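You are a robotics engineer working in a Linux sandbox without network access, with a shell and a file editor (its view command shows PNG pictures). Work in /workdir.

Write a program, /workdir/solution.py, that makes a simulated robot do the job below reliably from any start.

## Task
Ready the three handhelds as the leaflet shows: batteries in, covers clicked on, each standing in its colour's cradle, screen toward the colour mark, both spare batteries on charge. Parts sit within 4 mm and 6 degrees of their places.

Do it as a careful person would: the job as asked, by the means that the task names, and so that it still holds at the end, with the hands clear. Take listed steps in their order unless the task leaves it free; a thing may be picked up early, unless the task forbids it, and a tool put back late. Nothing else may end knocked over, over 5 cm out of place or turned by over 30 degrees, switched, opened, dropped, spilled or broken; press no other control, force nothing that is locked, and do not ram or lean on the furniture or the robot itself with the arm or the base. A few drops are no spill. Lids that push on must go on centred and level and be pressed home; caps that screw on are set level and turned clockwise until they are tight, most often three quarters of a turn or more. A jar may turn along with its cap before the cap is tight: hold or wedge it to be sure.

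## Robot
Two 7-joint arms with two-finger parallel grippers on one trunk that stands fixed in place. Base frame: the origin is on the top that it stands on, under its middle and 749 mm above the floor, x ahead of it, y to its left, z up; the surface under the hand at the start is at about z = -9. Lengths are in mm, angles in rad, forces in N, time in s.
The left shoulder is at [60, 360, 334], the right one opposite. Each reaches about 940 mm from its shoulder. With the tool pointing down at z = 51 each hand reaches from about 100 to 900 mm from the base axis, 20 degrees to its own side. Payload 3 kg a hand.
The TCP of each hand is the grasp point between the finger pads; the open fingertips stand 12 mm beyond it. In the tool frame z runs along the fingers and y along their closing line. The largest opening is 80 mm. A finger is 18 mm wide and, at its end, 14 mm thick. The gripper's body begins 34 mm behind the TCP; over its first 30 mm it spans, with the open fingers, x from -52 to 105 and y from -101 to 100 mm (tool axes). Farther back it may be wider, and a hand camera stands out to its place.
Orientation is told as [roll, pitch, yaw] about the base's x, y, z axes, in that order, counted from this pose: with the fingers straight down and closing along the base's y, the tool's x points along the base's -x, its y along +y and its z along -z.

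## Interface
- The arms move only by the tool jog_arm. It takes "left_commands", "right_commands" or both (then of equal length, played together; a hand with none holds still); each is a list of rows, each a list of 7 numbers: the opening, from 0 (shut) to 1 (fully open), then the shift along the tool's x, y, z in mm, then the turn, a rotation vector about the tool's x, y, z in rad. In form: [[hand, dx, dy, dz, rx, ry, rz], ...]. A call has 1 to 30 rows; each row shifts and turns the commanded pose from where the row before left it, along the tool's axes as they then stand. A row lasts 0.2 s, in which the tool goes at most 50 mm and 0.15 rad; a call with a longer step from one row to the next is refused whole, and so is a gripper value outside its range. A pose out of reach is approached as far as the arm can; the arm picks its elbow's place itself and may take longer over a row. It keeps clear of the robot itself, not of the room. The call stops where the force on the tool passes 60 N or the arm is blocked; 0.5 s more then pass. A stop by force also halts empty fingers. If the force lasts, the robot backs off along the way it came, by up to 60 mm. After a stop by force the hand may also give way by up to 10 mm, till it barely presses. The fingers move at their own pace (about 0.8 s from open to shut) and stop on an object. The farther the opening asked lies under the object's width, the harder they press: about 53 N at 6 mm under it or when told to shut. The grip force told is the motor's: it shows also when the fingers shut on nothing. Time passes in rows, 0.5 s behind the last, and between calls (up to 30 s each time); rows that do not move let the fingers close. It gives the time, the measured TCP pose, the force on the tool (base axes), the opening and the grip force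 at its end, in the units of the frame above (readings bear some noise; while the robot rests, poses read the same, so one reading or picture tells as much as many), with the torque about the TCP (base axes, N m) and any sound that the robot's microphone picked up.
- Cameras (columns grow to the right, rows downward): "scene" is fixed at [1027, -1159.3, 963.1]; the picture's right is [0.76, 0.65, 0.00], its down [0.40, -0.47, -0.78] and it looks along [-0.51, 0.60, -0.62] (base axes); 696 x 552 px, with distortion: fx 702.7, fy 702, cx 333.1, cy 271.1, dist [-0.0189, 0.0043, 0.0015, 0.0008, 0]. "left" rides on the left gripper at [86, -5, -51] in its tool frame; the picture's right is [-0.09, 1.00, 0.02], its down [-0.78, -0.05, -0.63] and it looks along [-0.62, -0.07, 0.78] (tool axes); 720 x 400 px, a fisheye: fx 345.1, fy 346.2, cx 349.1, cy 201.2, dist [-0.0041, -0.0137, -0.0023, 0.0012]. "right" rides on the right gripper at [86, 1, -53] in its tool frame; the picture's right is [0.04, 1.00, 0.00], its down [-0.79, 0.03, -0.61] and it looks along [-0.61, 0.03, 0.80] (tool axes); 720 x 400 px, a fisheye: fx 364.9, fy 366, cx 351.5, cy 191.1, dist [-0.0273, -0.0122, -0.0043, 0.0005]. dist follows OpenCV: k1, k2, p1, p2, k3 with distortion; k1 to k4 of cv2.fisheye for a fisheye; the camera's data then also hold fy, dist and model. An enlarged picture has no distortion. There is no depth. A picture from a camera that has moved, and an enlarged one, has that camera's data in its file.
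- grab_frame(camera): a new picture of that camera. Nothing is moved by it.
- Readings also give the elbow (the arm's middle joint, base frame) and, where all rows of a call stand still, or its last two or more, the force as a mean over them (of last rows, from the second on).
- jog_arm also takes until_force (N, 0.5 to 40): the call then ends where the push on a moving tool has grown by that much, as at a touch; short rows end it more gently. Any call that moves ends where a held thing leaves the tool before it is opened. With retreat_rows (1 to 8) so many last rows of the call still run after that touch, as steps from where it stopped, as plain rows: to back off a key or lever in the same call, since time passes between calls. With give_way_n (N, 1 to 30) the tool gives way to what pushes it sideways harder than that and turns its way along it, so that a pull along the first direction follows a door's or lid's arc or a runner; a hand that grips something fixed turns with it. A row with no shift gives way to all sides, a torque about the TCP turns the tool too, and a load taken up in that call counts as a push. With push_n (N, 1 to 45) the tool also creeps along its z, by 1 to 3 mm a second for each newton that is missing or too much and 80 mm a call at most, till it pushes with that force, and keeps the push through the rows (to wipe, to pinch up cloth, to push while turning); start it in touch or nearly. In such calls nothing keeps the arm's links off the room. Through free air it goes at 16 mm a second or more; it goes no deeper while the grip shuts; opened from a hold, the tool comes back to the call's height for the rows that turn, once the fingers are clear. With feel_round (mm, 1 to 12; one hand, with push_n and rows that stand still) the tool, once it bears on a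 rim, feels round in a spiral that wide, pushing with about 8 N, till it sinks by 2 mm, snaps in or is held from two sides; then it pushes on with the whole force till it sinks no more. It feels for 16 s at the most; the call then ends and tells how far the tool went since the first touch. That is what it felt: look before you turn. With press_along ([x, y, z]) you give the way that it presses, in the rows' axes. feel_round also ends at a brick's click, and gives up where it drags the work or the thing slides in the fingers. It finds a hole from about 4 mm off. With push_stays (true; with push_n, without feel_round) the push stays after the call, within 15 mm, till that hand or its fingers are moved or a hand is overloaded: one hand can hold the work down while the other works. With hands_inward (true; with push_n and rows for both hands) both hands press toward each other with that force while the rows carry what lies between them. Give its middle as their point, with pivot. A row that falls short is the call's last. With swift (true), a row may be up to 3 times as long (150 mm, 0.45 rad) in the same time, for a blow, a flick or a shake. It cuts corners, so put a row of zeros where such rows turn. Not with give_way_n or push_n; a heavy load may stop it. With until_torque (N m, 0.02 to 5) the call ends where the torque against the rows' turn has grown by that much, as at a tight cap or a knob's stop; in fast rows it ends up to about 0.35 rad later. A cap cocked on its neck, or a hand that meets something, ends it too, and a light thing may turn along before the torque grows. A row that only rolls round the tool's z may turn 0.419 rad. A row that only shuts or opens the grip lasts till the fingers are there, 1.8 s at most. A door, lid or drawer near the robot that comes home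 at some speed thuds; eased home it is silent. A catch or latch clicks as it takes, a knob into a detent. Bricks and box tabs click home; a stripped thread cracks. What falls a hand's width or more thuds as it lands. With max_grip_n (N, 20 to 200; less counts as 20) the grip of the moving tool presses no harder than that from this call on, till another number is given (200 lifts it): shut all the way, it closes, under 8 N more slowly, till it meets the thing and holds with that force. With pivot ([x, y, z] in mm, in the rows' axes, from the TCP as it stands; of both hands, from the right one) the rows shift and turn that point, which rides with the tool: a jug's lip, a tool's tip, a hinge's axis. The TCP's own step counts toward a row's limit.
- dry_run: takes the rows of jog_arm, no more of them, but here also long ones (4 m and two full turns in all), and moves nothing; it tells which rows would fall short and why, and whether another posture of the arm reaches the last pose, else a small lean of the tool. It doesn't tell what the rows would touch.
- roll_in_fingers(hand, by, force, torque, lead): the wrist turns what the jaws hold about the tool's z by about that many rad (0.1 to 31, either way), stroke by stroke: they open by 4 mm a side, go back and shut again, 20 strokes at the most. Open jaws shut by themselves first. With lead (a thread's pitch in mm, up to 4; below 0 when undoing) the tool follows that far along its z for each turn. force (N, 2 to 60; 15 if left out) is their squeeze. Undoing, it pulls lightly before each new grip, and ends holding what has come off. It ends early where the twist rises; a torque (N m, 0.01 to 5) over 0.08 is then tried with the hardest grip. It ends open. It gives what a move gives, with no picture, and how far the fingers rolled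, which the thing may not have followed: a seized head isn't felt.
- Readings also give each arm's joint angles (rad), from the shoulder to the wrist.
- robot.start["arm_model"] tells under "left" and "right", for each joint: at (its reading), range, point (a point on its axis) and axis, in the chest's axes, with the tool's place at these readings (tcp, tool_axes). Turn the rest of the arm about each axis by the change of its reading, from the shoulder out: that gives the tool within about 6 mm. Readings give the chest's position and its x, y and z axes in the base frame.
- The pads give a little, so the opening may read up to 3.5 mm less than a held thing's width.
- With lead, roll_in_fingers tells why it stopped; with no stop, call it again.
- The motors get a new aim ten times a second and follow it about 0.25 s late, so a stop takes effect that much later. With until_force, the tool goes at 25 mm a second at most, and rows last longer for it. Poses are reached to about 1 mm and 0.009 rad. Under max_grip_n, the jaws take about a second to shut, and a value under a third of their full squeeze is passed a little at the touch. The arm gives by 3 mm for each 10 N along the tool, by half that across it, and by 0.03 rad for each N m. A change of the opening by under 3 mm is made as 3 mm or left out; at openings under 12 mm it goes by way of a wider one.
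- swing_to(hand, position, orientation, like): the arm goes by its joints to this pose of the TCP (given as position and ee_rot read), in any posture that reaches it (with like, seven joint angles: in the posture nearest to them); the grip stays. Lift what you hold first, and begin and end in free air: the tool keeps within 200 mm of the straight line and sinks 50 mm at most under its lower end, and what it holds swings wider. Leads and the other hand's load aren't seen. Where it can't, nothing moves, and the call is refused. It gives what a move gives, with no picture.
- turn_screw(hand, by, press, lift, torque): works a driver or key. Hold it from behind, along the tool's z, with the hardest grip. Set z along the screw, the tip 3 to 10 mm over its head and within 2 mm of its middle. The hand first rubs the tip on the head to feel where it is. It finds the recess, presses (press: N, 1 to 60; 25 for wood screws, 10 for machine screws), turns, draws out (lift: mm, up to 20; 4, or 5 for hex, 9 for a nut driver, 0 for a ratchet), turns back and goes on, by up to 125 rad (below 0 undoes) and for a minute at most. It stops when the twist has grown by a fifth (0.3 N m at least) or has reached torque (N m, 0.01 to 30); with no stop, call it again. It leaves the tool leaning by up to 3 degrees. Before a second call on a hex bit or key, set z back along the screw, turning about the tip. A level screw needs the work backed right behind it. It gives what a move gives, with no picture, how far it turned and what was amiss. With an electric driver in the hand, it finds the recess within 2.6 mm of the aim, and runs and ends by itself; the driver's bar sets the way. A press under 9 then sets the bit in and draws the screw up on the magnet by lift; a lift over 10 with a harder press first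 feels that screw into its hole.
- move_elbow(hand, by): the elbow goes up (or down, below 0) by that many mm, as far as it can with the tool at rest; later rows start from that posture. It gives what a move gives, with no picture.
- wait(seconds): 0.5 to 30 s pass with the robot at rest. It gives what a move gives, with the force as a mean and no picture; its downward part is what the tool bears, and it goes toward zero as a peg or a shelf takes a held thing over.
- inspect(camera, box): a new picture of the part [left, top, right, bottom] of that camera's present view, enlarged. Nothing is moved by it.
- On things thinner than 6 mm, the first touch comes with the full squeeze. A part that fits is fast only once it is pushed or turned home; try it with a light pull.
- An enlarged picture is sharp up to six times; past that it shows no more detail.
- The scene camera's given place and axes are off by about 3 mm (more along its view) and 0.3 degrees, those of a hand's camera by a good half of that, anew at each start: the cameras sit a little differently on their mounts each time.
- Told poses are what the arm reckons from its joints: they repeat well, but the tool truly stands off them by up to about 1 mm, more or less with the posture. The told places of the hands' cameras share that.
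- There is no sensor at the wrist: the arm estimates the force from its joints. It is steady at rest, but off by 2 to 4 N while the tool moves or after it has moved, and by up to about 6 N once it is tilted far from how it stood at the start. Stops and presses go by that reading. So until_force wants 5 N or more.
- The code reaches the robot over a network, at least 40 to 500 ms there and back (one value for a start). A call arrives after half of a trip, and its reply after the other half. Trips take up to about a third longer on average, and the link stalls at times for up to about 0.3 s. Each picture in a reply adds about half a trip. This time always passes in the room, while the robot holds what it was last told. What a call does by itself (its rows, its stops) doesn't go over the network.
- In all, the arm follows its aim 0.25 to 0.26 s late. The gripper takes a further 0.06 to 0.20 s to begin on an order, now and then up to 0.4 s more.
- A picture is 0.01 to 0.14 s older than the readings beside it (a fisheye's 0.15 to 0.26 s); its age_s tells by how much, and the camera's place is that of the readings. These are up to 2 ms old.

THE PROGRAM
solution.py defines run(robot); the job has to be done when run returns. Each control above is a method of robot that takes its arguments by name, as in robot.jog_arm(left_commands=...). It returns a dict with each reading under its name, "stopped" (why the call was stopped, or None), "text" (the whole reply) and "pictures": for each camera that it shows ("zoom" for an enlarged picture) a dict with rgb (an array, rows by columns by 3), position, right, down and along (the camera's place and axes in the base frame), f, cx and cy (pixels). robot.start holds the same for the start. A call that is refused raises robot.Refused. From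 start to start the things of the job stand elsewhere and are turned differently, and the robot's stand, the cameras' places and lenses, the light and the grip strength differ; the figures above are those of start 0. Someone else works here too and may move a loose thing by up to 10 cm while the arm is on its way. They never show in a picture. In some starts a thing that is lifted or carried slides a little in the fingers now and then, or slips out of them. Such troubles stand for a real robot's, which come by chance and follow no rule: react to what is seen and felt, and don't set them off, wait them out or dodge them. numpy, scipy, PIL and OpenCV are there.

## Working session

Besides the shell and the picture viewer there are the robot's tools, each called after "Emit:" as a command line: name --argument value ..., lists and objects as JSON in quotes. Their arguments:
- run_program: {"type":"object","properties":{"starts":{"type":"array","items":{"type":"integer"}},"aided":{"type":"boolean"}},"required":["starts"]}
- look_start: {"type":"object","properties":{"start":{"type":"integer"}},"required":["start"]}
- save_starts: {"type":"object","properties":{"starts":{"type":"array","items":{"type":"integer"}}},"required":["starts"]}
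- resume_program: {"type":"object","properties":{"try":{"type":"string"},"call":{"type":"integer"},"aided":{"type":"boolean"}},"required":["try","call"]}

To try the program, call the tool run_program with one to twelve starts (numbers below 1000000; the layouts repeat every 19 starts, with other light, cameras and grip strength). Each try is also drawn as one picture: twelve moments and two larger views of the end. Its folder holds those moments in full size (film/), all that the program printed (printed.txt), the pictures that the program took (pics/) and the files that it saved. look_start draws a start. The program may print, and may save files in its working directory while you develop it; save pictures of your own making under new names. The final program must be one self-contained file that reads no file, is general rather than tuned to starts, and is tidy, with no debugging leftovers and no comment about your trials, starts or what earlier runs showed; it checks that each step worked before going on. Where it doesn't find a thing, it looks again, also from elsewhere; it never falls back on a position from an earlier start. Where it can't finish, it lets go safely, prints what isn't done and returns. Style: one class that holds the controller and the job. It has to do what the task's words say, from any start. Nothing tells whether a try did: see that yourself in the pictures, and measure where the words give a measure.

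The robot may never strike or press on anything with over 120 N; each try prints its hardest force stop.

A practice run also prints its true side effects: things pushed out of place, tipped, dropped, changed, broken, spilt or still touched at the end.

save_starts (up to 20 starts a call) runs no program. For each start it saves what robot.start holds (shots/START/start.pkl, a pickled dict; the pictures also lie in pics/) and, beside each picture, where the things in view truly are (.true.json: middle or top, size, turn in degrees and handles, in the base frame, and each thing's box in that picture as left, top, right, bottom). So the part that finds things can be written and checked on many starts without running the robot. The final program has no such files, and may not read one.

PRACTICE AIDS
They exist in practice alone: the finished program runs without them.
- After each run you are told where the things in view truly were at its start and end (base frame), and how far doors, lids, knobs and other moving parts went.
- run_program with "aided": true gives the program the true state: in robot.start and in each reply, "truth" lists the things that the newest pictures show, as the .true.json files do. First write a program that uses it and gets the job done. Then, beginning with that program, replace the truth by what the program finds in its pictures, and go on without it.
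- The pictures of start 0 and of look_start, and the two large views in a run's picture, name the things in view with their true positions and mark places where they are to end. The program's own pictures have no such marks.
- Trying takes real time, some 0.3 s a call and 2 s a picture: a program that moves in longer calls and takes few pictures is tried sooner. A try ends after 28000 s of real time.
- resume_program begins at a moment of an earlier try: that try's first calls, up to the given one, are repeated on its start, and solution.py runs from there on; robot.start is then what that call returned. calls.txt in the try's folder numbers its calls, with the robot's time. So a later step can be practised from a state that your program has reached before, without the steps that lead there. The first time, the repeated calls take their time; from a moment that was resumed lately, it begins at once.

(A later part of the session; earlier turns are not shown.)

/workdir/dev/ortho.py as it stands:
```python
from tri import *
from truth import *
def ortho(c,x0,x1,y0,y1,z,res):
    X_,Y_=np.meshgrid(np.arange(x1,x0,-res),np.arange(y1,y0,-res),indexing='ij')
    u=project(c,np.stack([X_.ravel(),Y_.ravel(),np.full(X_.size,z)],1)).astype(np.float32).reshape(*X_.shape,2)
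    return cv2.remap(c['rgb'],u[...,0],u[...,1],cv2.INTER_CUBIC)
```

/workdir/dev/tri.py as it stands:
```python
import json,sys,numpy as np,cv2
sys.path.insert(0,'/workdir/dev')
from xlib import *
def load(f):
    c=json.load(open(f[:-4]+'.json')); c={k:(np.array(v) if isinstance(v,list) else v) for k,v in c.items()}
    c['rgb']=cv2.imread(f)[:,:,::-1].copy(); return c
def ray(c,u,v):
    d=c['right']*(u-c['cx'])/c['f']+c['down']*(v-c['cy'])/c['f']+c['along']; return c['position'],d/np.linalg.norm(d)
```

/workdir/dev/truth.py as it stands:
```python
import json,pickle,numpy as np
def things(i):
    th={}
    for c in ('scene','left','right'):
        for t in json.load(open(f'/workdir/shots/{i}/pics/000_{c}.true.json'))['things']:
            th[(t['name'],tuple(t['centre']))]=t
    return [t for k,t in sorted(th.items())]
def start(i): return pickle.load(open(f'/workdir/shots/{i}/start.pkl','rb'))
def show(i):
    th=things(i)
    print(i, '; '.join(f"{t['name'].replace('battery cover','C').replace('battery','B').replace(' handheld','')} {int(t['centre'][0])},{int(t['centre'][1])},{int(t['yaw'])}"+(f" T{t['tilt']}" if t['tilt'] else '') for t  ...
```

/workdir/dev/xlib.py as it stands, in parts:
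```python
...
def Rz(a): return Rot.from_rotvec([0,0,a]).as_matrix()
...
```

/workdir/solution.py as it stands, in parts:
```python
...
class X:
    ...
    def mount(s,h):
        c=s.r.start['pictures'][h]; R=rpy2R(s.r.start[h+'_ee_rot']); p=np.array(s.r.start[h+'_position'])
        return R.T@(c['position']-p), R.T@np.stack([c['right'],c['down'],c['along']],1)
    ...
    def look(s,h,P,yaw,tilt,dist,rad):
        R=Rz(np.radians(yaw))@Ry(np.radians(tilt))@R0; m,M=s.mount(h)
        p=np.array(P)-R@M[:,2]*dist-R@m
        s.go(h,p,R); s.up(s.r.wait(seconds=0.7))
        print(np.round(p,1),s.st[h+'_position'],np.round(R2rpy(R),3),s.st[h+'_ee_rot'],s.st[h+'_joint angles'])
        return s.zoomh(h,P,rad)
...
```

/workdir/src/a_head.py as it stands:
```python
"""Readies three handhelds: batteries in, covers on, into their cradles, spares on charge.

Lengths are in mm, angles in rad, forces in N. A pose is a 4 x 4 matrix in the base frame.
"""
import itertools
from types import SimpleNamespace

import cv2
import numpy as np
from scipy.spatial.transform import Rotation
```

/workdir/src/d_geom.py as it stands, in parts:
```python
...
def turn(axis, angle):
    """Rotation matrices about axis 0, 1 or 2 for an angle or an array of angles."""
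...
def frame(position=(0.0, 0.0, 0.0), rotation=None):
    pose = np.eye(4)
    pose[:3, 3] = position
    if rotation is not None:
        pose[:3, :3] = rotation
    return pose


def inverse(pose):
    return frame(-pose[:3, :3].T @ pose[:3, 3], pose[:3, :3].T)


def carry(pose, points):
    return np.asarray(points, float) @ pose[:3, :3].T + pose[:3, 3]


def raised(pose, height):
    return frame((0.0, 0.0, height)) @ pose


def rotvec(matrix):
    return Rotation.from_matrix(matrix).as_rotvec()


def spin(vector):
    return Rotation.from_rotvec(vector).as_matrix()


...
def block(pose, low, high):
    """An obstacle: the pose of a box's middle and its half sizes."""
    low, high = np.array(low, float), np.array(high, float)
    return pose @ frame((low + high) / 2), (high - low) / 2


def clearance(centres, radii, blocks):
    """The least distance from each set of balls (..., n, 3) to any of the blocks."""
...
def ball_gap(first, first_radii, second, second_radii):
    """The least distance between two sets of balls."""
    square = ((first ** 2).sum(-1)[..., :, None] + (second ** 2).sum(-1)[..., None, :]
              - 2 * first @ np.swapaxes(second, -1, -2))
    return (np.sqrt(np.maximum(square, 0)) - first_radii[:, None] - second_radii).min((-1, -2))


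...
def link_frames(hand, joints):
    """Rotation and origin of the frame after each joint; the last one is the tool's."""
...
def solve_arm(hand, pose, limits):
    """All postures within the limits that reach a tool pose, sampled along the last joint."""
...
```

```bash
cd /workdir; grep ' err ' runs/007_start0/printed.txt | head -48
```

```text
swing err [ 0.8  0.1 -0.1] [-1.  2. -5.] [-0.1, -1.3, 4.3] 2.2 [-0.2   0.02 -0.03  2.73  0.    0.4  -0.52]
wait err [0.6 0.1 0. ] [ 0.  0. -5.] [-0.1, -1.4, 4.4] 3.8 [-0.2   0.02 -0.03  2.73  0.    0.4  -0.52]
zero err [0.6 0.1 0. ] [ 0.  0. -5.] [-0.1, -1.3, 4.3] 4.6 [-0.2   0.02 -0.03  2.73  0.    0.4  -0.52]
zero4 err [0.6 0.1 0. ] [ 0.  0. -5.] [-0.2, -1.3, 4.4] 6.0 [-0.2   0.02 -0.03  2.73  0.    0.4  -0.52]
corr err [-0.4 -0.6 -0.1] [0. 0. 4.] [0.6, -0.8, 3.1] 6.8 [-0.2   0.01 -0.03  2.73  0.    0.4  -0.53]
corr err [-0.2  0.9  0. ] [0. 0. 4.] [1.0, -1.8, 2.2] 7.6 [-0.19  0.01 -0.03  2.73  0.    0.4  -0.53]
corr err [-0.1 -0.5 -0.1] [ 0.  0. -5.] [1.9, -1.3, 2.4] 8.4 [-0.2   0.01 -0.03  2.73  0.    0.4  -0.52]
down err [-0.3 -0.3 -0.3] [ 2.  1. -5.] [0.3, 0.8, 1.9] 9.7 [-0.2   0.06 -0.03  2.73  0.01  0.35 -0.53]
down err [-0.2 -0.5  0.3] [ 0.  0. -5.] [0.7, -0.8, 4.3] 10.8 [-0.2   0.11 -0.03  2.72  0.01  0.31 -0.53]
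down err [-0.5 -0.2  0.2] [ 0.  0. -5.] [1.0, -0.1, 1.4] 12.2 [-0.2   0.17 -0.03  2.72  0.02  0.26 -0.54]
wait err [-0.6 -0.1  0.3] [ 0.  0. -5.] [1.0, -0.1, 1.4] 13.8 [-0.2   0.17 -0.03  2.72  0.02  0.26 -0.54]
downf err [-0.1 -0.2 -0.1] [ 0.  0. -5.] [0.6, -0.8, 1.0] 16.4 [-0.2   0.22 -0.02  2.71  0.02  0.22 -0.54]
up err [-0.1 -0.1  0.2] [0. 0. 4.] [1.4, -1.5, -0.8] 17.4 [-0.19  0.01 -0.03  2.73  0.    0.4  -0.53]
wait err [ 0.  -0.2 -0.2] [1. 3. 2.] [1.4, -1.7, -1.1] 19.0 [-0.19  0.02 -0.03  2.73  0.    0.4  -0.53]
swing err [-0.6 -0.5 -0.5] [-2. -5. -3.] [1.4, -1.6, 1.2] 20.7 [ 0.1  -0.17  0.52  2.99  0.27  0.31 -0.84]
wait err [-0.6 -0.2 -0.2] [ 1. -3. -5.] [1.3, -1.5, 1.5] 22.3 [ 0.11 -0.17  0.52  2.99  0.28  0.31 -0.85]
zero err [-0.5 -0.2 -0.2] [ 1. -3. -5.] [1.3, -1.5, 1.5] 23.1 [ 0.11 -0.17  0.52  2.99  0.28  0.31 -0.85]
zero4 err [-0.5 -0.2 -0.2] [ 1. -3. -5.] [1.3, -1.6, 1.5] 24.5 [ 0.11 -0.17  0.52  2.99  0.28  0.31 -0.85]
corr err [ 0.2  0.4 -0.1] [-5.  6.  6.] [1.8, -2.9, 1.0] 25.3 [ 0.1  -0.17  0.52  2.98  0.26  0.32 -0.84]
corr err [-0.4  0.   0. ] [ 1. -3. -3.] [1.3, -2.0, 0.8] 26.1 [ 0.11 -0.17  0.52  2.99  0.28  0.31 -0.85]
corr err [ 1.  -0.1 -0.1] [ 1. -3.  4.] [-0.3, 0.7, 2.0] 27.0 [ 0.1  -0.17  0.51  2.99  0.27  0.31 -0.85]
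down err [ 0.5 -0.1  0.5] [ 1. -3.  4.] [0.7, -1.6, 1.1] 28.2 [ 0.06 -0.1   0.53  2.99  0.2   0.24 -0.81]
down err [0.  0.4 0.4] [ 1. -3.  6.] [0.8, -1.5, 2.9] 29.4 [ 0.   -0.02  0.55  2.98  0.05  0.17 -0.7 ]
down err [1.3 0.3 0.4] [ 1. -3.  6.] [1.5, -2.6, 1.9] 30.6 [ 0.01  0.07  0.44  2.96 -0.27  0.12 -0.48]
wait err [1.1 0.1 0.3] [ 1. -3.  4.] [1.4, -2.7, 2.0] 32.2 [ 0.01  0.07  0.44  2.96 -0.27  0.12 -0.48]
downf err [1.2 0.  0.2] [ 1. -3.  4.] [-0.4, -1.8, 0.7] 35.0 [ 0.15  0.15  0.24  2.93 -0.51  0.07 -0.31]
up err [ 0.1 -0.2  0.2] [ 1.  4. -4.] [1.4, -0.1, 1.4] 36.2 [ 0.07 -0.18  0.56  2.99  0.31  0.32 -0.87]
wait err [-0.1  0.  -0.1] [ 3.  3. -3.] [1.5, -0.9, 1.1] 37.8 [ 0.07 -0.18  0.56  2.99  0.31  0.32 -0.87]
swing err [0.4 0.  0.4] [-3.  1. -4.] [-0.3, -0.5, -1.3] 40.7 [ 0.62  0.75 -0.75  1.82  0.67  0.84  0.54]
wait err [0.1 0.1 0.4] [-3.  1. -2.] [-0.2, -0.4, -1.2] 42.3 [ 0.62  0.75 -0.75  1.82  0.67  0.84  0.53]
zero err [0.1 0.1 0.4] [-3.  1. -2.] [-0.2, -0.5, -1.3] 43.1 [ 0.62  0.75 -0.75  1.82  0.67  0.84  0.53]
zero4 err [0.1 0.1 0.4] [-3.  1. -2.] [-0.2, -0.4, -1.2] 44.5 [ 0.62  0.75 -0.75  1.82  0.67  0.84  0.53]
corr err [ 0.1  0.  -0.9] [-3.  1. -2.] [0.1, -1.0, -0.6] 45.3 [ 0.61  0.75 -0.75  1.82  0.67  0.84  0.53]
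corr err [-0.2  0.3  0.4] [ 4. -6.  7.] [-0.5, -1.8, 0.1] 46.1 [ 0.61  0.74 -0.75  1.83  0.68  0.84  0.52]
corr err [-0.4  0.1 -0.1] [ 4.  7. -2.] [-1.0, -1.4, 1.1] 46.9 [ 0.61  0.75 -0.75  1.82  0.67  0.86  0.53]
down err [ 0.2 -0.8 -0.5] [ 4.  7. -2.] [0.6, -2.1, 1.9] 48.1 [ 0.59  0.78 -0.72  1.81  0.69  0.83  0.52]
down err [ 0.1 -0.7  0.2] [ 5.  5. -2.] [-0.9, -0.9, 2.6] 49.3 [ 0.58  0.8  -0.7   1.81  0.7   0.81  0.51]
down err [ 0.  -0.4  0.2] [ 5.  5. -2.] [-0.8, 0.2, 2.8] 50.5 [ 0.56  0.83 -0.68  1.8   0.72  0.79  0.5 ]
wait err [-0.1 -0.1  0.3] [ 5.  5. -2.] [-0.8, 0.2, 2.6] 52.1 [ 0.56  0.83 -0.68  1.8   0.72  0.79  0.5 ]
downf err [0.1 0.  0.2] [ 5.  5. -2.] [-0.9, -0.1, 2.4] 54.7 [ 0.55  0.85 -0.66  1.79  0.74  0.77  0.5 ]
up err [-1.3 -0.3 -0.4] [-2. -0. -2.] [0.8, -1.2, -0.8] 55.7 [ 0.62  0.75 -0.75  1.83  0.67  0.84  0.53]
wait err [-1.  -0.5 -0.3] [-2. -0. -2.] [0.3, -0.9, -0.6] 57.3 [ 0.62  0.75 -0.75  1.83  0.67  0.84  0.53]
touch err [  0.7   0.3 -26.2] [-2. -1. -2.] [-1.4, 0.2, 2.4] 64.0 [ 0.29  1.03 -0.62  1.57  0.77  0.79  0.34]
wait err [  0.8   0.4 -26.1] [-3.  1. -2.] [-1.3, 0.2, 2.1] 65.6 [ 0.29  1.03 -0.62  1.57  0.77  0.79  0.35]
zero err [  0.8   0.4 -26.1] [-3.  1. -2.] [-1.4, 0.3, 2.2] 66.4 [ 0.29  1.03 -0.62  1.57  0.77  0.79  0.35]
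+2 err [  1.2   0.5 -26.2] [ 0.  0. -2.] [-1.5, 0.2, 6.0] 67.2 [ 0.29  1.03 -0.61  1.57  0.77  0.79  0.35]
+2 err [  1.3   0.4 -26.5] [ 0.  0. -2.] [-3.1, 1.8, 10.5] 68.0 [ 0.29  1.03 -0.61  1.57  0.77  0.79  0.35]
+2 err [  1.3   0.4 -26.5] [ 0.  0. -2.] [-5.2, 2.4, 14.9] 68.8 [ 0.29  1.03 -0.61  1.57  0.77  0.79  0.35]
```

```bash
cd /workdir/src; cat > f_arm.py <<'E'

class Setback(Exception):
    """A step didn't work; it may be tried again after a fresh look."""


class HandheldJob:
    """The controller of both arms, and the job that they do."""

    def __init__(self, robot):
        self.robot = robot
        self.reading = dict(robot.start)
        self.lenses = robot.start["pictures"]
        self.limits = {hand: np.array(robot.start["arm_model"][hand]["range"]) for hand in SIDE}
        self.aim = {hand: self.tool(hand) for hand in SIDE}
        self.opening = {hand: FULL_OPENING for hand in SIDE}
        self.mount = {hand: inverse(self.tool(hand)) @ camera_pose(self.lenses[hand]) for hand in SIDE}
        self.mount_error = {camera: np.eye(4) for camera in self.lenses}
        self.table = -5.0  # refined by touch
        self.scale = 1.0  # of the parts, refined by the cameras
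        self.dock = None
        self.parts = []
        self.furniture = []
        self.random = np.random.default_rng(0)

    # ------------------------------------------------------------ moving the arms

    def call(self, control, **arguments):
        reply = getattr(self.robot, control)(**arguments)
        self.reading.update(reply)
        return reply

    def tool(self, hand):
        rotation = Rotation.from_euler("xyz", self.reading[hand + "_ee_rot"]).as_matrix() @ DOWN
        return frame(self.reading[hand + "_position"], rotation)

    def joints(self, hand):
        return np.array(self.reading[hand + "_joint angles"])

    def force(self, hand):
        return np.array(self.reading[hand + "_force"])

    def held(self, hand):
        return next((part for part in self.parts if part.hand == hand), None)

    def glide(self, hand, *targets, step=25.0, rest=0, **options):
        """Moves the commanded pose along straight lines. Returns why it was stopped, or None."""
        rows, poses = [], [self.aim[hand]]
        for target in targets:
            begin = poses[-1]
            distance, angle = gap(begin, target)
            count = int(max(1, np.ceil(distance / step), np.ceil(angle / 0.12)))
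            twist = rotvec(begin[:3, :3].T @ target[:3, :3])
            for share in np.arange(1, count + 1) / count:
                poses.append(frame(begin[:3, 3] + share * (target[:3, 3] - begin[:3, 3]),
                                   begin[:3, :3] @ spin(share * twist)))
        poses += [poses[-1]] * rest
        for before, after in zip(poses, poses[1:]):
            change = inverse(before) @ after
            rows.append([self.opening[hand] / FULL_OPENING, *change[:3, 3].tolist(), *rotvec(change[:3, :3]).tolist()])
        for first in range(0, len(rows), 30):
            stopped = self.call("jog_arm", **{hand + "_commands": rows[first:first + 30]}, **options)["stopped"]
            if stopped:
                self.aim[hand] = self.point_reached(hand, poses[first:first + 31])
                return stopped
        self.aim[hand] = poses[-1]
        return None

    def point_reached(self, hand, poses):
        """The commanded pose after a stop: the point of the path that is nearest to the tool."""
        here, nearest = self.tool(hand)[:3, 3], []
        for before, after in zip(poses, poses[1:]):
            way = after[:3, 3] - before[:3, 3]
            share = np.clip((here - before[:3, 3]) @ way / (way @ way + 1e-9), 0, 1)
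            nearest.append(frame(before[:3, 3] + share * way, (after if share > 0.5 else before)[:3, :3]))
        return min(nearest, key=lambda pose: np.linalg.norm(pose[:3, 3] - here))

    def grip(self, hand, opening, **options):
        self.opening[hand] = float(np.clip(opening, 0, FULL_OPENING))
        self.glide(hand, self.aim[hand], **options)
        return self.reading[hand + "_opening"]

    def swing(self, hand, goal):
        """Takes the arm to a posture on a way that is clear of the room and of the robot."""
        barred = []
        for _ in range(5):
            way = self.find_way(hand, goal, barred)
            try:
                for leg in zip(way, way[1:]):
                    self.swing_leg(hand, *leg)
                return
            except self.robot.Refused as refusal:
                print("   refused", refusal, np.round(leg, 2).tolist())  # DEV
                barred.append(leg)
        raise Setback(f"the {hand} arm refuses the way")

    def swing_leg(self, hand, begin, end):
        rotations, places = link_frames(hand, np.linspace(begin, end, 13))[-1]
        straying = np.linalg.norm(places - np.linspace(places[0], places[-1], 13), axis=1).max()
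        if straying > 150 or places[:, 2].min() < min(places[0, 2], places[-1, 2]) - 35:
            self.swing_leg(hand, begin, (begin + end) / 2)
            self.swing_leg(hand, (begin + end) / 2, end)
            return
        orientation = Rotation.from_matrix(rotations[-1] @ DOWN).as_euler("xyz")
        reply = self.call("swing_to", hand=hand, position=places[-1].tolist(), orientation=orientation.tolist(),
                          like=end.tolist())
        self.aim[hand] = frame(places[-1], rotations[-1])
        if np.abs(self.joints(hand) - end).max() > 0.1: print("   posture off", np.round(end, 2), np.round(self.joints(hand), 2))  # DEV
        if reply["stopped"] or gap(self.aim[hand], self.tool(hand))[0] > 8:
            self.aim[hand] = self.tool(hand)
            raise Setback(f"the {hand} arm was stopped on its way: {reply['stopped']}")

    def park(self, hand):
        """Folds the arm up over its own side of the table."""
        posture = np.array([-1.0, -0.55, 0.0, 2.15, 0.0, 1.54, -0.8])
        if np.abs(self.joints(hand) - posture).max() > 0.1:
            self.swing(hand, posture)

    # ------------------------------------------------------------ keeping clear

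    def obstacles(self, *ignored):
        """The room as blocks, with the parts that lie or stand in it."""
        blocks = [block(frame(), (-2e3, -2e3, -500), (2e3, 2e3, self.table)), *STAND, *self.furniture]
        for thing in [self.dock] * (self.dock is not None) + self.parts:
            if thing.hand is None and thing.pose is not None and not any(thing is other for other in ignored):
                blocks.append(block(thing.pose, *bounds(thing.kind, thing.scale)))
        return blocks

    def tool_balls(self, hand, opening, load=None):
        """Balls that cover the hand, in the tool's frame, with the part that it holds."""
        fingers = FINGER_BALLS + (0, opening / 2, 0, 0)
        balls = [fingers, fingers * (1, -1, 1, 1), PALM_BALLS * (1, SIDE[hand], 1, 1),
                 [(*carry(self.mount[hand], (0, 0, -12)), 21)]]
        if load is not None:
            low, high = bounds(load.kind, load.scale)
            grid = itertools.product(*(np.linspace(a, b, 2 + int((b - a) / 30)) for a, b in zip(low, high)))
            balls.append(np.pad(carry(load.in_hand, list(grid)), ((0, 0), (0, 1))))
        return np.vstack(balls)

    def body_balls(self, hand, joints, tool_balls):
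        """Centres and radii of the balls of the arm and of the hand, for any number of postures."""
        sets = [balls * (1, SIDE[hand], 1, 1) for balls in LINK_BALLS] + [tool_balls]
        centres = [balls[:, :3] @ np.swapaxes(rotation, -1, -2) + origin[..., None, :]
                   for balls, (rotation, origin) in zip(sets, link_frames(hand, joints))]
        return np.concatenate(centres[:-1], -2), np.vstack(sets[:-1])[:, 3], centres[-1], tool_balls[:, 3]

    def arm_gap(self, hand, joints, tool_balls, blocks):
        """How far the links stay from the room, and the wrist and the hand from the arm's own column."""
        arm, arm_radii, tool, tool_radii = self.body_balls(hand, joints, tool_balls)
        return np.minimum.reduce([
            clearance(arm[..., 7:, :], arm_radii[7:], blocks),
            ball_gap(arm[..., UPPER, :], arm_radii[UPPER], tool, tool_radii),
            ball_gap(arm[..., COLUMN, :], arm_radii[COLUMN], arm[..., LOWER, :], arm_radii[LOWER]) + 10])

    def travel_gap(self, hand, joints):
        """How far the whole arm with its load stays from everything, the other arm included."""
        other, blocks = OTHER[hand], self.obstacles()
        tool_balls = self.tool_balls(hand, self.reading[hand + "_opening"], self.held(hand))
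        arm, arm_radii, tool, tool_radii = self.body_balls(hand, joints, tool_balls)
        far = self.body_balls(other, self.joints(other), np.array([[0, 0, -50, 115.0]]))
        return np.minimum.reduce([
            self.arm_gap(hand, joints, tool_balls, blocks), clearance(tool, tool_radii, blocks),
            ball_gap(np.concatenate([arm, tool], -2), np.r_[arm_radii, tool_radii],
                     np.vstack([far[0], far[2]]), np.r_[far[1], far[3]]) - 20])

    def find_way(self, hand, goal, barred):
        """The shortest chain of postures to the goal whose legs, straight in the joints, are clear."""
        begin, limits = self.joints(hand), self.limits[hand]
        nodes = [begin, goal]
        for posture, height in itertools.product((begin, goal), (60, 150, 280)):
            rotation, place = link_frames(hand, posture)[-1]
            above = solve_arm(hand, raised(frame(place, rotation), height), limits)
            if len(above):
                nodes.append(above[np.linalg.norm(above - posture, axis=1).argmin()])
        between = begin + self.random.random((60, 1)) * (goal - begin) + self.random.normal(0, 0.25, (60, 7))
        between[:, 1:6] += self.random.random((60, 1)) * ((-0.3, 0, 2.2, 0, 1.24) - between[:, 1:6])
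        nodes = np.vstack([nodes, np.clip(between, limits[:, 0] + 0.05, limits[:, 1] - 0.05)])
        room = self.travel_gap(hand, nodes)
        keep = (room > min(30, *room[:2])) | (np.arange(len(nodes)) < 2)
        nodes, room = nodes[keep], room[keep]
        lengths = np.linalg.norm((nodes[:, None] - nodes) * (1, 1.5, 1, 1, 0.7, 0.7, 0.3), axis=2) + 0.3
        for leg in barred:
            lengths[np.ix_(*(np.abs(nodes - end).max(1) < 0.1 for end in leg))] = np.inf
        for _ in range(300):
            costs, before = dijkstra(lengths, indices=0, return_predecessors=True)
            if not np.isfinite(costs[1]):
                break
            chain = [1]
            while chain[0]:
                chain.insert(0, before[chain[0]])
            for a, b in zip(chain, chain[1:]):
                path = np.linspace(nodes[a], nodes[b], 6 + int(lengths[a, b] * 16))
                if self.travel_gap(hand, path).min() < min(28, room[a] - 3, room[b] - 3):
                    lengths[a, b] = lengths[b, a] = np.inf
                    break
            else:
                return nodes[chain]
        raise Setback(f"no clear way for the {hand} arm")

    def postures(self, hand, poses, tool_balls, blocks):
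        """Postures at the first of a chain of tool poses from which the arm can follow it, and their costs."""
        limits, onward = self.limits[hand], None
        for pose in reversed(poses):
            joints = solve_arm(hand, pose, limits)
            margin = np.minimum(joints - limits[:, 0], limits[:, 1] - joints)
            room = self.arm_gap(hand, joints, tool_balls, blocks) if len(joints) else np.zeros(0)
            elbow = link_frames(hand, joints)[2][1][:, 2]
            costs = (1.5 * np.exp(-margin / 0.12).sum(1) + 2.5 * np.exp(-room / 25) + np.clip(450 - elbow, 0, None) / 200
                     + 0.2 * np.abs(joints[:, [2, 4]]).sum(1) + 3 * np.clip(1.0 - joints[:, 3], 0, None))
            costs[(room < 8) | (margin.min(1) < 0.03) | (joints[:, 3] < 0.65)] = np.inf
            if onward is not None:
                jump = np.abs(joints[:, None] - onward[0]).max(2)
                costs += np.where(jump < 0.7, onward[1] + jump, np.inf).min(1)
            onward = joints[np.isfinite(costs)], costs[np.isfinite(costs)]
            if not len(onward[0]):
                break
        return onward[0], onward[1] / len(poses)

    def go(self, hand, *poses, blocks=None):
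        """Swings to the first of the poses, in a posture from which the others can be reached."""
        tool_balls = self.tool_balls(hand, self.opening[hand], self.held(hand))
        joints, costs = self.postures(hand, poses, tool_balls, blocks or self.obstacles())
        if not len(joints):
            raise Setback(f"the {hand} arm can't reach")
        best = joints[(costs + 0.5 * np.linalg.norm(joints - self.joints(hand), axis=1)).argmin()]
        self.swing(hand, best)

E
sed -i 's/^from scipy.spatial.transform import Rotation/from scipy.sparse.csgraph import dijkstra\nfrom scipy.spatial.transform import Rotation/' a_head.py
cat > c_shapes.py <<'E'
# ---------------------------------------------------------------- the things' shapes

SHAPES = {
    "handheld": [
        ("body", -66.0, -29.0, -28.2, 28.2, 0.5, 24.5, 1.5),
        ("body", 29.0, 90.0, -28.2, 28.2, 0.5, 24.5, 1.5),
        ("dark", -29.0, 29.0, -28.2, 28.2, 0.5, 12.0, 0.5),
        ("dark", -29.0, -12.5, -28.2, -19.0, 12.0, 24.5, 0.5),
        ("dark", -29.0, -12.5, 19.0, 28.2, 12.0, 24.5, 0.5),
        ("dark", 12.5, 29.0, -28.2, -19.0, 12.0, 24.5, 0.5),
        ("dark", 12.5, 29.0, 19.0, 28.2, 12.0, 24.5, 0.5),
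        ("dark", 48.0, 88.0, -22.0, 22.0, 24.5, 28.0, 1.2),
        ("gold", -28.0, -19.0, -17.5, 17.5, 12.0, 12.2, 0.0)],
    "battery": [
        ("green", -18.0, 28.2, -18.0, 18.0, 0.0, 12.0, 1.0),
        ("gold", -28.2, -18.0, -18.0, 18.0, 0.0, 12.0, 1.0),
        ("white", -13.0, 24.0, -15.0, 15.0, 12.0, 12.1, 0.0)],
    "cover": [
        ("dark", -36.2, 36.2, -25.2, 25.2, 8.0, 13.8, 0.8),
        ("dark", -11.5, 11.5, -24.0, -19.5, 0.0, 8.0, 0.8),
        ("dark", -11.5, 11.5, 19.5, 24.0, 0.0, 8.0, 0.8)],
    "dock": [
        ("grey", -32.0, 32.0, -270.0, 135.0, 0.0, 36.0, 0.0)],
}

E
cat > e_vision.py <<'E'

# ---------------------------------------------------------------- pictures

def bounds(kind, scale):
    boxes = np.array([box[1:7] for box in SHAPES[kind]]) * scale
    return boxes[:, 0::2].min(0), boxes[:, 1::2].max(0)


def camera_pose(lens):
    return frame(lens["position"], Rotation.from_matrix(np.c_[lens["right"], lens["down"], lens["along"]]).as_matrix())


def project(lens, camera, points):
    """The pixels of points for a lens at a pose. Points outside its field go far off the picture."""
    x, y, z = np.moveaxis(carry(inverse(camera), points), -1, 0)
    radius = np.hypot(x, y) + 1e-9
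    angle = np.arctan2(radius, z)
    k = lens.get("dist", np.zeros(5))
    if lens.get("model") == "fisheye":
        stretch = angle * (1 + sum(k[i] * angle ** (2 * i + 2) for i in range(4))) / radius
        a, b = x * stretch, y * stretch
    else:
        x, y = x / np.maximum(z, 1e-3), y / np.maximum(z, 1e-3)
        square = x * x + y * y
        stretch = 1 + k[0] * square + k[1] * square ** 2 + k[4] * square ** 3
        a = x * stretch + 2 * k[2] * x * y + k[3] * (square + 2 * x * x)
        b = y * stretch + 2 * k[3] * x * y + k[2] * (square + 2 * y * y)
    pixels = np.stack([lens["f"] * a + lens["cx"], lens.get("fy", lens["f"]) * b + lens["cy"]], -1)
    return np.where((angle < 1.05)[..., None], pixels, -1e4)

E
cd ..; cat > dev/build.sh <<'E'
#!/bin/bash
# build.sh [tail.py]: development build;  build.sh final: without DEV lines
cd /workdir
if [ "$1" = final ]; then cat src/[a-z]_*.py | grep -v '# DEV$' > solution.py
else cat src/[a-z]_*.py > dev/lib.py; cat dev/lib.py $1 > solution.py; fi
python3 -m py_compile solution.py
E
chmod +x dev/build.sh
cat > dev/xhelp.py <<'E'


def xlook(j, h, P, yaw, tilt, dist, rad):
    R = turn(2, np.radians(yaw)) @ turn(1, np.radians(tilt)) @ DOWN
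    p = np.array(P) - R @ carry(j.mount[h], (0, 0, dist))
    T = frame(p, R)
    b = j.tool_balls(h, 80)
    if clearance(carry(T, b[:, :3]), b[:, 3], j.obstacles()) < 12:
        print('tool collides', P, yaw, tilt); return
    try:
        j.go(h, T)
    except Setback as e:
        print(e, P, yaw, tilt); return
    j.call('wait', seconds=1.0)
    return xzoom(j, h, P, rad)


def xzoom(j, h, P, rad):
    C = j.tool(h) @ j.mount[h] if h != 'scene' else camera_pose(j.lenses[h])
    u = project(j.lenses[h], C, P); w = rad * j.lenses[h]['f'] / np.linalg.norm(C[:3, 3] - P)
    H, W = j.lenses[h]['rgb'].shape[:2]
    return j.robot.inspect(camera=h, box=[int(max(0, u[0] - w)), int(max(0, u[1] - w)), int(min(W, u[0] + w)), int(min(H, u[1] + w))])
E
cat dev/xhelp.py - > dev/t.py <<'E'
def run(robot):
    j=HandheldJob(robot); h='right'; j.table=-9
    L=frame((544,58,-9),turn(2,np.radians(-34)))
    j.furniture=[block(L@frame((0,-100,0),turn(0,-0.63)),(-220,0,0),(220,100,345)), block(frame((442,-198,-9),turn(2,-0.98)),(-230,-40,0),(230,40,40))]
    j.park('left')
    B=[596,-549,0]
    for yaw,tilt in ((39,37),(39,-20),(-51,-15),(-51,30),(129,-15),(219,0)):
        xlook(j,h,B,yaw,tilt,200,40)
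    for D in ([535,-335,30],[450,-200,30],[370,-90,30]):
        for yaw,tilt in ((35,37),(35,0),(-55,10),(125,20),(215,20)):
            xlook(j,h,D,yaw,tilt,250,110)
    for P,yaw in (([596,-549,5.5],39+90),([493,-624,6],21+90)):
        T=frame(P,turn(2,np.radians(yaw-180))@DOWN)
        j.go(h,raised(T,70),T); robot.grab_frame(camera=h)
        j.glide(h,T); print(j.grip(h,0), j.reading['right_finger_force'])
        print(j.glide(h,raised(T,70)), j.force(h)); robot.grab_frame(camera=h)
        for yaw,tilt in ((-50,-110),(-50,-40)):
            try:
                j.go(h,frame((620,-620,300),turn(2,np.radians(yaw))@turn(1,np.radians(tilt))@DOWN))
                xzoom(j,'scene',j.tool(h)[:3,3],60)
            except Setback as e: print(e)
        j.go(h,raised(T,70),T); j.glide(h,T); j.grip(h,80); j.glide(h,raised(T,70))
E
dev/build.sh dev/t.py
```

```text
(no output)
```

Emit:
run_program --starts '[0]'

```text
start 0: the program crashed; ended at 2 s after 1 calls; force stops 1, the hardest at 179 N; side effects: none; picture: runs/008_start0/film.png
truly, at the start (base frame, mm): red handheld middle [411.0, -348.0, 6.0], turned -58.0 degrees; battery middle [388.0, -506.0, -2.0], turned 132.0 degrees; yellow handheld middle [236.0, -224.0, 6.0], turned -26.0 degrees; battery middle [640.0, -433.0, -2.0], turned -71.0 degrees; blue handheld middle [268.0, -464.0, 6.0], turned -114.0 degrees; battery middle [596.0, -549.0, -2.0], turned 39.0 degrees; battery middle [123.0, 83.0, -2.0], turned 132.0 degrees; battery middle [485.0, -533.0, -2.0], turned -34.0 degrees; battery cover middle [493.0, -624.0, -2.0], turned 21.0 degrees; battery cover middle [209.0, -92.0, -2.0], turned -60.0 degrees; battery cover middle [130.0, -210.0, -2.0], turned 148.0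 degrees; leaflet middle [544.0, 58.0, 129.0], turned -34.0 degrees
truly, at the end (base frame, mm): red handheld middle [411.0, -348.0, 6.0], turned -58.0 degrees; battery middle [388.0, -506.0, -2.0], turned 132.0 degrees; yellow handheld middle [236.0, -224.0, 6.0], turned -26.0 degrees; battery middle [640.0, -433.0, -2.0], turned -71.0 degrees; blue handheld middle [268.0, -464.0, 6.0], turned -114.0 degrees; battery middle [596.0, -549.0, -2.0], turned 39.0 degrees; battery middle [123.0, 83.0, -2.0], turned 132.0 degrees; battery middle [485.0, -533.0, -2.0], turned -34.0 degrees; battery cover middle [493.0, -624.0, -2.0], turned 21.0 degrees; battery cover middle [209.0, -92.0, -2.0], turned -60.0 degrees; battery cover middle [130.0, -210.0, -2.0], turned 148.0 degrees; leaflet middle [544.0, 58.0, 129.0], turned -34.0 degrees
   posture off [-0.32 -0.33 -0.05  1.95 -0.07  1.31 -0.02] [ 0.46  0.22 -0.05  1.78 -0.02  1.1   0.48]
Traceback (most recent call last):
  File "solution.py", line 479, in run
    j.park('left')
    ~~~~~~^^^^^^^^
  File "solution.py", line 342, in park
    self.swing(hand, posture)
    ~~~~~~~~~~^^^^^^^^^^^^^^^
  File "solution.py", line 315, in swing
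    self.swing_leg(hand, *leg)
    ~~~~~~~~~~~~~~^^^^^^^^^^^^
  File "solution.py", line 336, in swing_leg
    raise Setback(f"the {hand} arm was stopped on its way: {reply['stopped']}")
<run_path>.Setback: the left arm was stopped on its way: stopped (left hand): the force on the tool passed its limit at 179 N (the readings are from after the stop); the commanded pose is now the measured one
```

```bash
cd /workdir; python3 - <<'E'
s=open('src/f_arm.py').read()
s=s.replace("""                if self.travel_gap(hand, path).min() < min(28, room[a] - 3, room[b] - 3):
""","""                places = link_frames(hand, path)[-1][1]
                needed = [room[end] - 3 + 0.15 * np.linalg.norm(places - places[i], axis=1) for end, i in ((a, 0), (b, -1))]
                if (self.travel_gap(hand, path) < np.minimum(30, np.minimum(*needed))).any():
""")
open('src/f_arm.py','w').write(s)
s=open('dev/t.py').read()
s=s.replace("    j.park('left')\n","    j.glide('left',raised(j.aim['left'],150),step=45); j.park('left')\n")
open('dev/t.py','w').write(s)
E
dev/build.sh dev/t.py
```

```text
(no output)
```

Emit:
run_program --starts '[0]'

```text
start 0: the program crashed; ended at 3 s after 2 calls; force stops 1, the hardest at 113 N; side effects: none; picture: runs/009_start0/film.png
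truly, at the start (base frame, mm): red handheld middle [411.0, -348.0, 6.0], turned -58.0 degrees; battery middle [388.0, -506.0, -2.0], turned 132.0 degrees; yellow handheld middle [236.0, -224.0, 6.0], turned -26.0 degrees; battery middle [640.0, -433.0, -2.0], turned -71.0 degrees; blue handheld middle [268.0, -464.0, 6.0], turned -114.0 degrees; battery middle [596.0, -549.0, -2.0], turned 39.0 degrees; battery middle [123.0, 83.0, -2.0], turned 132.0 degrees; battery middle [485.0, -533.0, -2.0], turned -34.0 degrees; battery cover middle [493.0, -624.0, -2.0], turned 21.0 degrees; battery cover middle [209.0, -92.0, -2.0], turned -60.0 degrees; battery cover middle [130.0, -210.0, -2.0], turned 148.0 degrees; leaflet middle [544.0, 58.0, 129.0], turned -34.0 degrees
truly, at the end (base frame, mm): red handheld middle [411.0, -348.0, 6.0], turned -58.0 degrees; battery middle [388.0, -506.0, -2.0], turned 132.0 degrees; yellow handheld middle [236.0, -224.0, 6.0], turned -26.0 degrees; battery middle [640.0, -433.0, -2.0], turned -71.0 degrees; blue handheld middle [268.0, -464.0, 6.0], turned -114.0 degrees; battery middle [596.0, -549.0, -2.0], turned 39.0 degrees; battery middle [123.0, 83.0, -2.0], turned 132.0 degrees; battery middle [485.0, -533.0, -2.0], turned -34.0 degrees; battery cover middle [493.0, -624.0, -2.0], turned 21.0 degrees; battery cover middle [209.0, -92.0, -2.0], turned -60.0 degrees; battery cover middle [130.0, -210.0, -2.0], turned 148.0 degrees; leaflet middle [544.0, 58.0, 129.0], turned -34.0 degrees
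   posture off [-0.21 -0.13  0.02  1.8  -0.    1.47 -0.1 ] [ 0.44  0.18 -0.04  1.54  0.01  1.43  0.41]
Traceback (most recent call last):
  File "solution.py", line 481, in run
    j.glide('left',raised(j.aim['left'],150),step=45); j.park('left')
                                                       ~~~~~~^^^^^^^^
  File "solution.py", line 342, in park
    self.swing(hand, posture)
    ~~~~~~~~~~^^^^^^^^^^^^^^^
  File "solution.py", line 315, in swing
    self.swing_leg(hand, *leg)
    ~~~~~~~~~~~~~~^^^^^^^^^^^^
  File "solution.py", line 326, in swing_leg
    self.swing_leg(hand, begin, (begin + end) / 2)
    ~~~~~~~~~~~~~~^^^^^^^^^^^^^^^^^^^^^^^^^^^^^^^^
  File "solution.py", line 336, in swing_leg
    raise Setback(f"the {hand} arm was stopped on its way: {reply['stopped']}")
<run_path>.Setback: the left arm was stopped on its way: stopped (left hand): the force on the tool passed its limit at 113 N (the readings are from after the stop); the commanded pose is now the measured one
```

```bash
cd /workdir/dev; ls ../runs/009_start0/film | head -20; python3 - <<'E'
from ortho import *
ims=[]
for i in (0,19,38,8,27,1,10,16):
    st=start(i); c=st['pictures']['scene']
    im=ortho(c,-300,1200,-1000,1000,things(i)[-1]['foot_top_z'][0],4)[:,:,::-1].copy()
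    P=lambda x,y:(int((1000-y)/4),int((1200-x)/4))
    for x in range(-200,1201,200):
        for y in range(-800,801,200): cv2.circle(im,P(x,y),2 if (x or y) else 5,(0,255,255),-1)
    L=[t for t in things(i) if t['name']=='leaflet'][0]; a=np.radians(L['yaw']); R=Rz(a)[:2,:2]
    cv2.polylines(im,[np.array([P(*(L['centre'][:2]+R@(np.array(L['size'][:2])*s/2))) for s in ([1,1],[1,-1],[-1,-1],[-1,1])])],True,(255,0,255),1)
    cv2.putText(im,str(i),(5,20),0,.7,(0,0,255),2); ims.append(im)
cv2.imwrite('a.png',np.vstack([np.hstack(ims[:4]),np.hstack(ims[4:])]))
E
```

```text
00_0s.png
01_0s.png
02_0s.png
03_0s.png
04_0s.png
05_0s.png
06_3s.png
07_3s.png
08_3s.png
09_3s.png
10_3s.png
11_3s.png
```

View /workdir/dev/a.png

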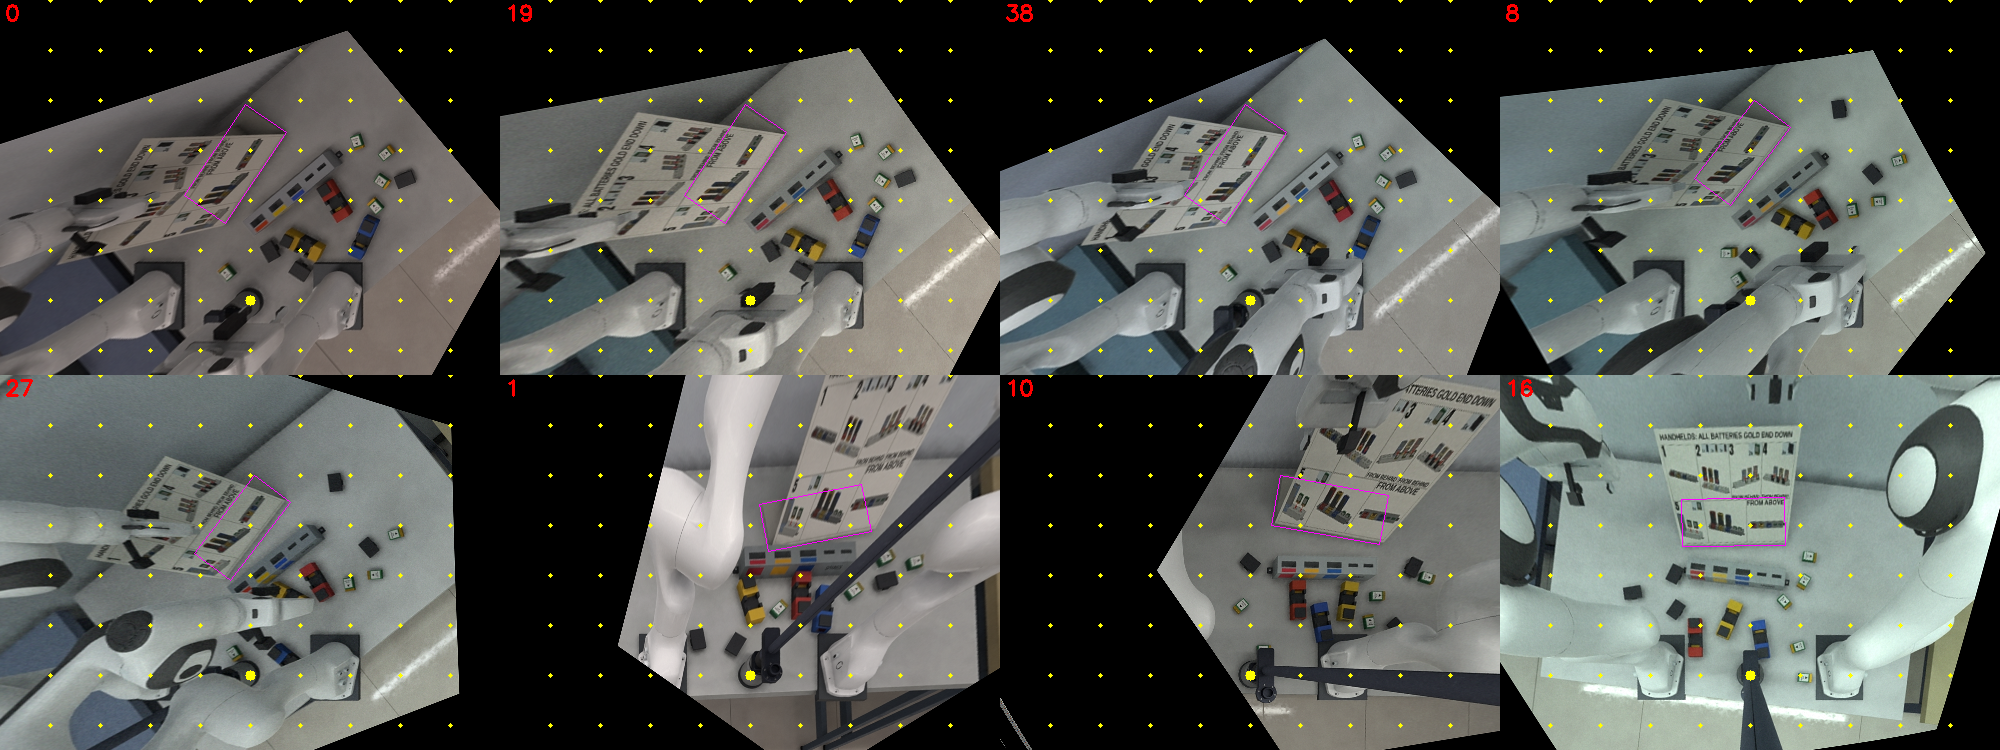

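View /workdir/runs/009_start0/film.png

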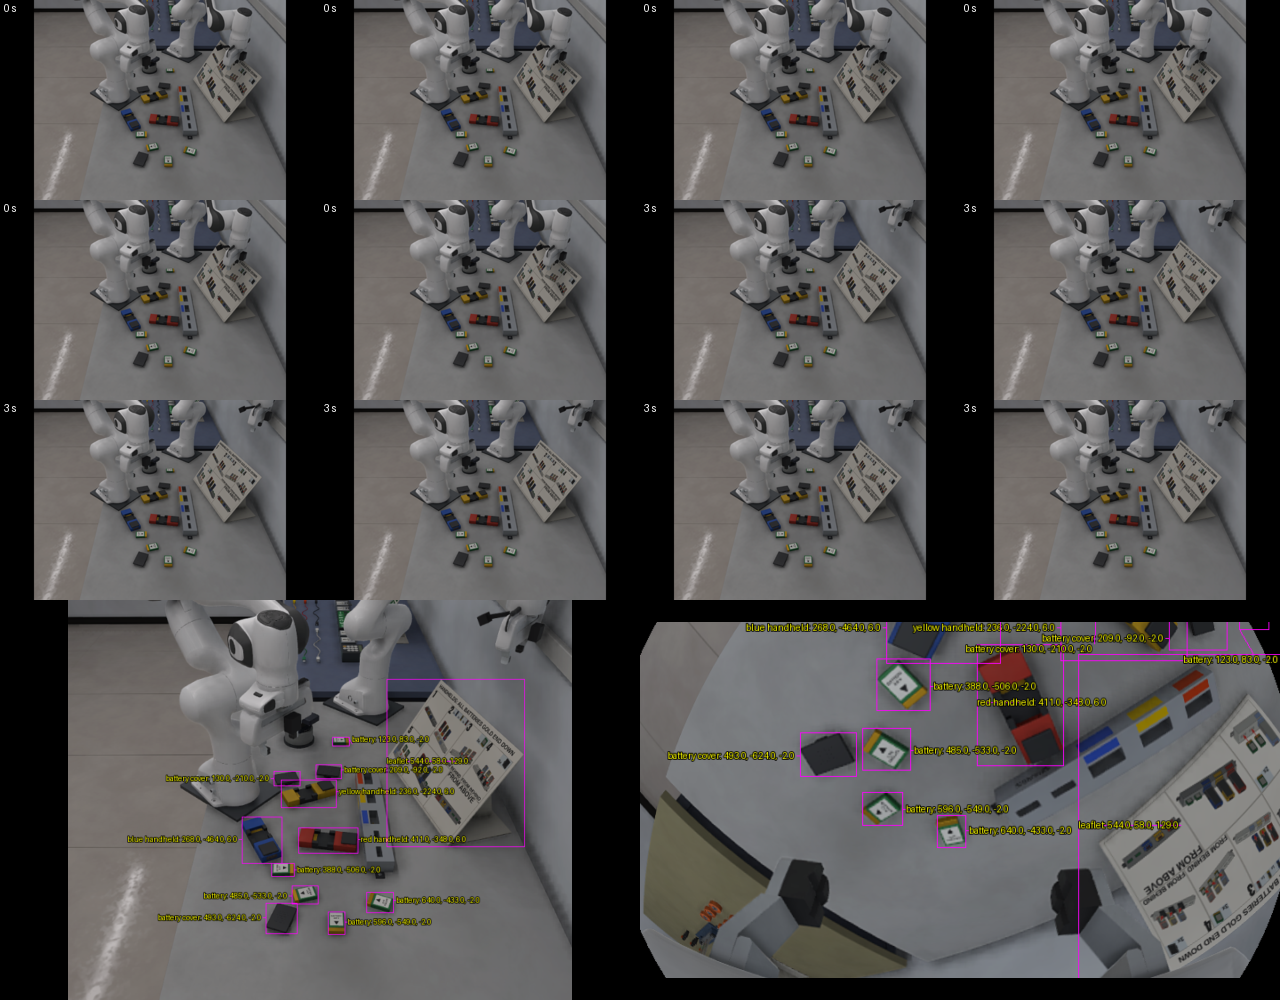

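```bash
cd /workdir; python3 - <<'E'
s=open('src/f_arm.py').read()
old=s[s.index("    def park(self, hand):"):s.index("    # ------------------------------------------------------------ keeping clear")]
s=s.replace(old,'''    def park(self, hand):
        """Folds the arm up high over its own foot."""
        folded = np.array([(swivel, -0.9, 0.0, 2.1, 0.0, 1.94, -0.3) for swivel in (0.0, 0.4, -0.4, 0.8, -0.8)])
        posture = folded[np.minimum(self.travel_gap(hand, folded), 40).argmax()]
        if np.abs(self.joints(hand) - posture)[1:6].max() > 0.2:
            self.swing(hand, posture)

''')
open('src/f_arm.py','w').write(s)
s=open('dev/t.py').read()
s=s.replace("turn(2,-0.98)),(-230,-40,0),(230,40,40))]","turn(2,-0.89)),(-230,-40,0),(230,40,40)), block(frame((442,-198,-9),turn(2,-0.89)),(-2000,300,0),(2000,900,2000))]")
s=s.replace("[535,-335,30],[450,-200,30],[370,-90,30]","[535,-320,30],[445,-200,30],[355,-90,30]")
open('dev/t.py','w').write(s)
E
dev/build.sh dev/t.py
```

```text
(no output)
```

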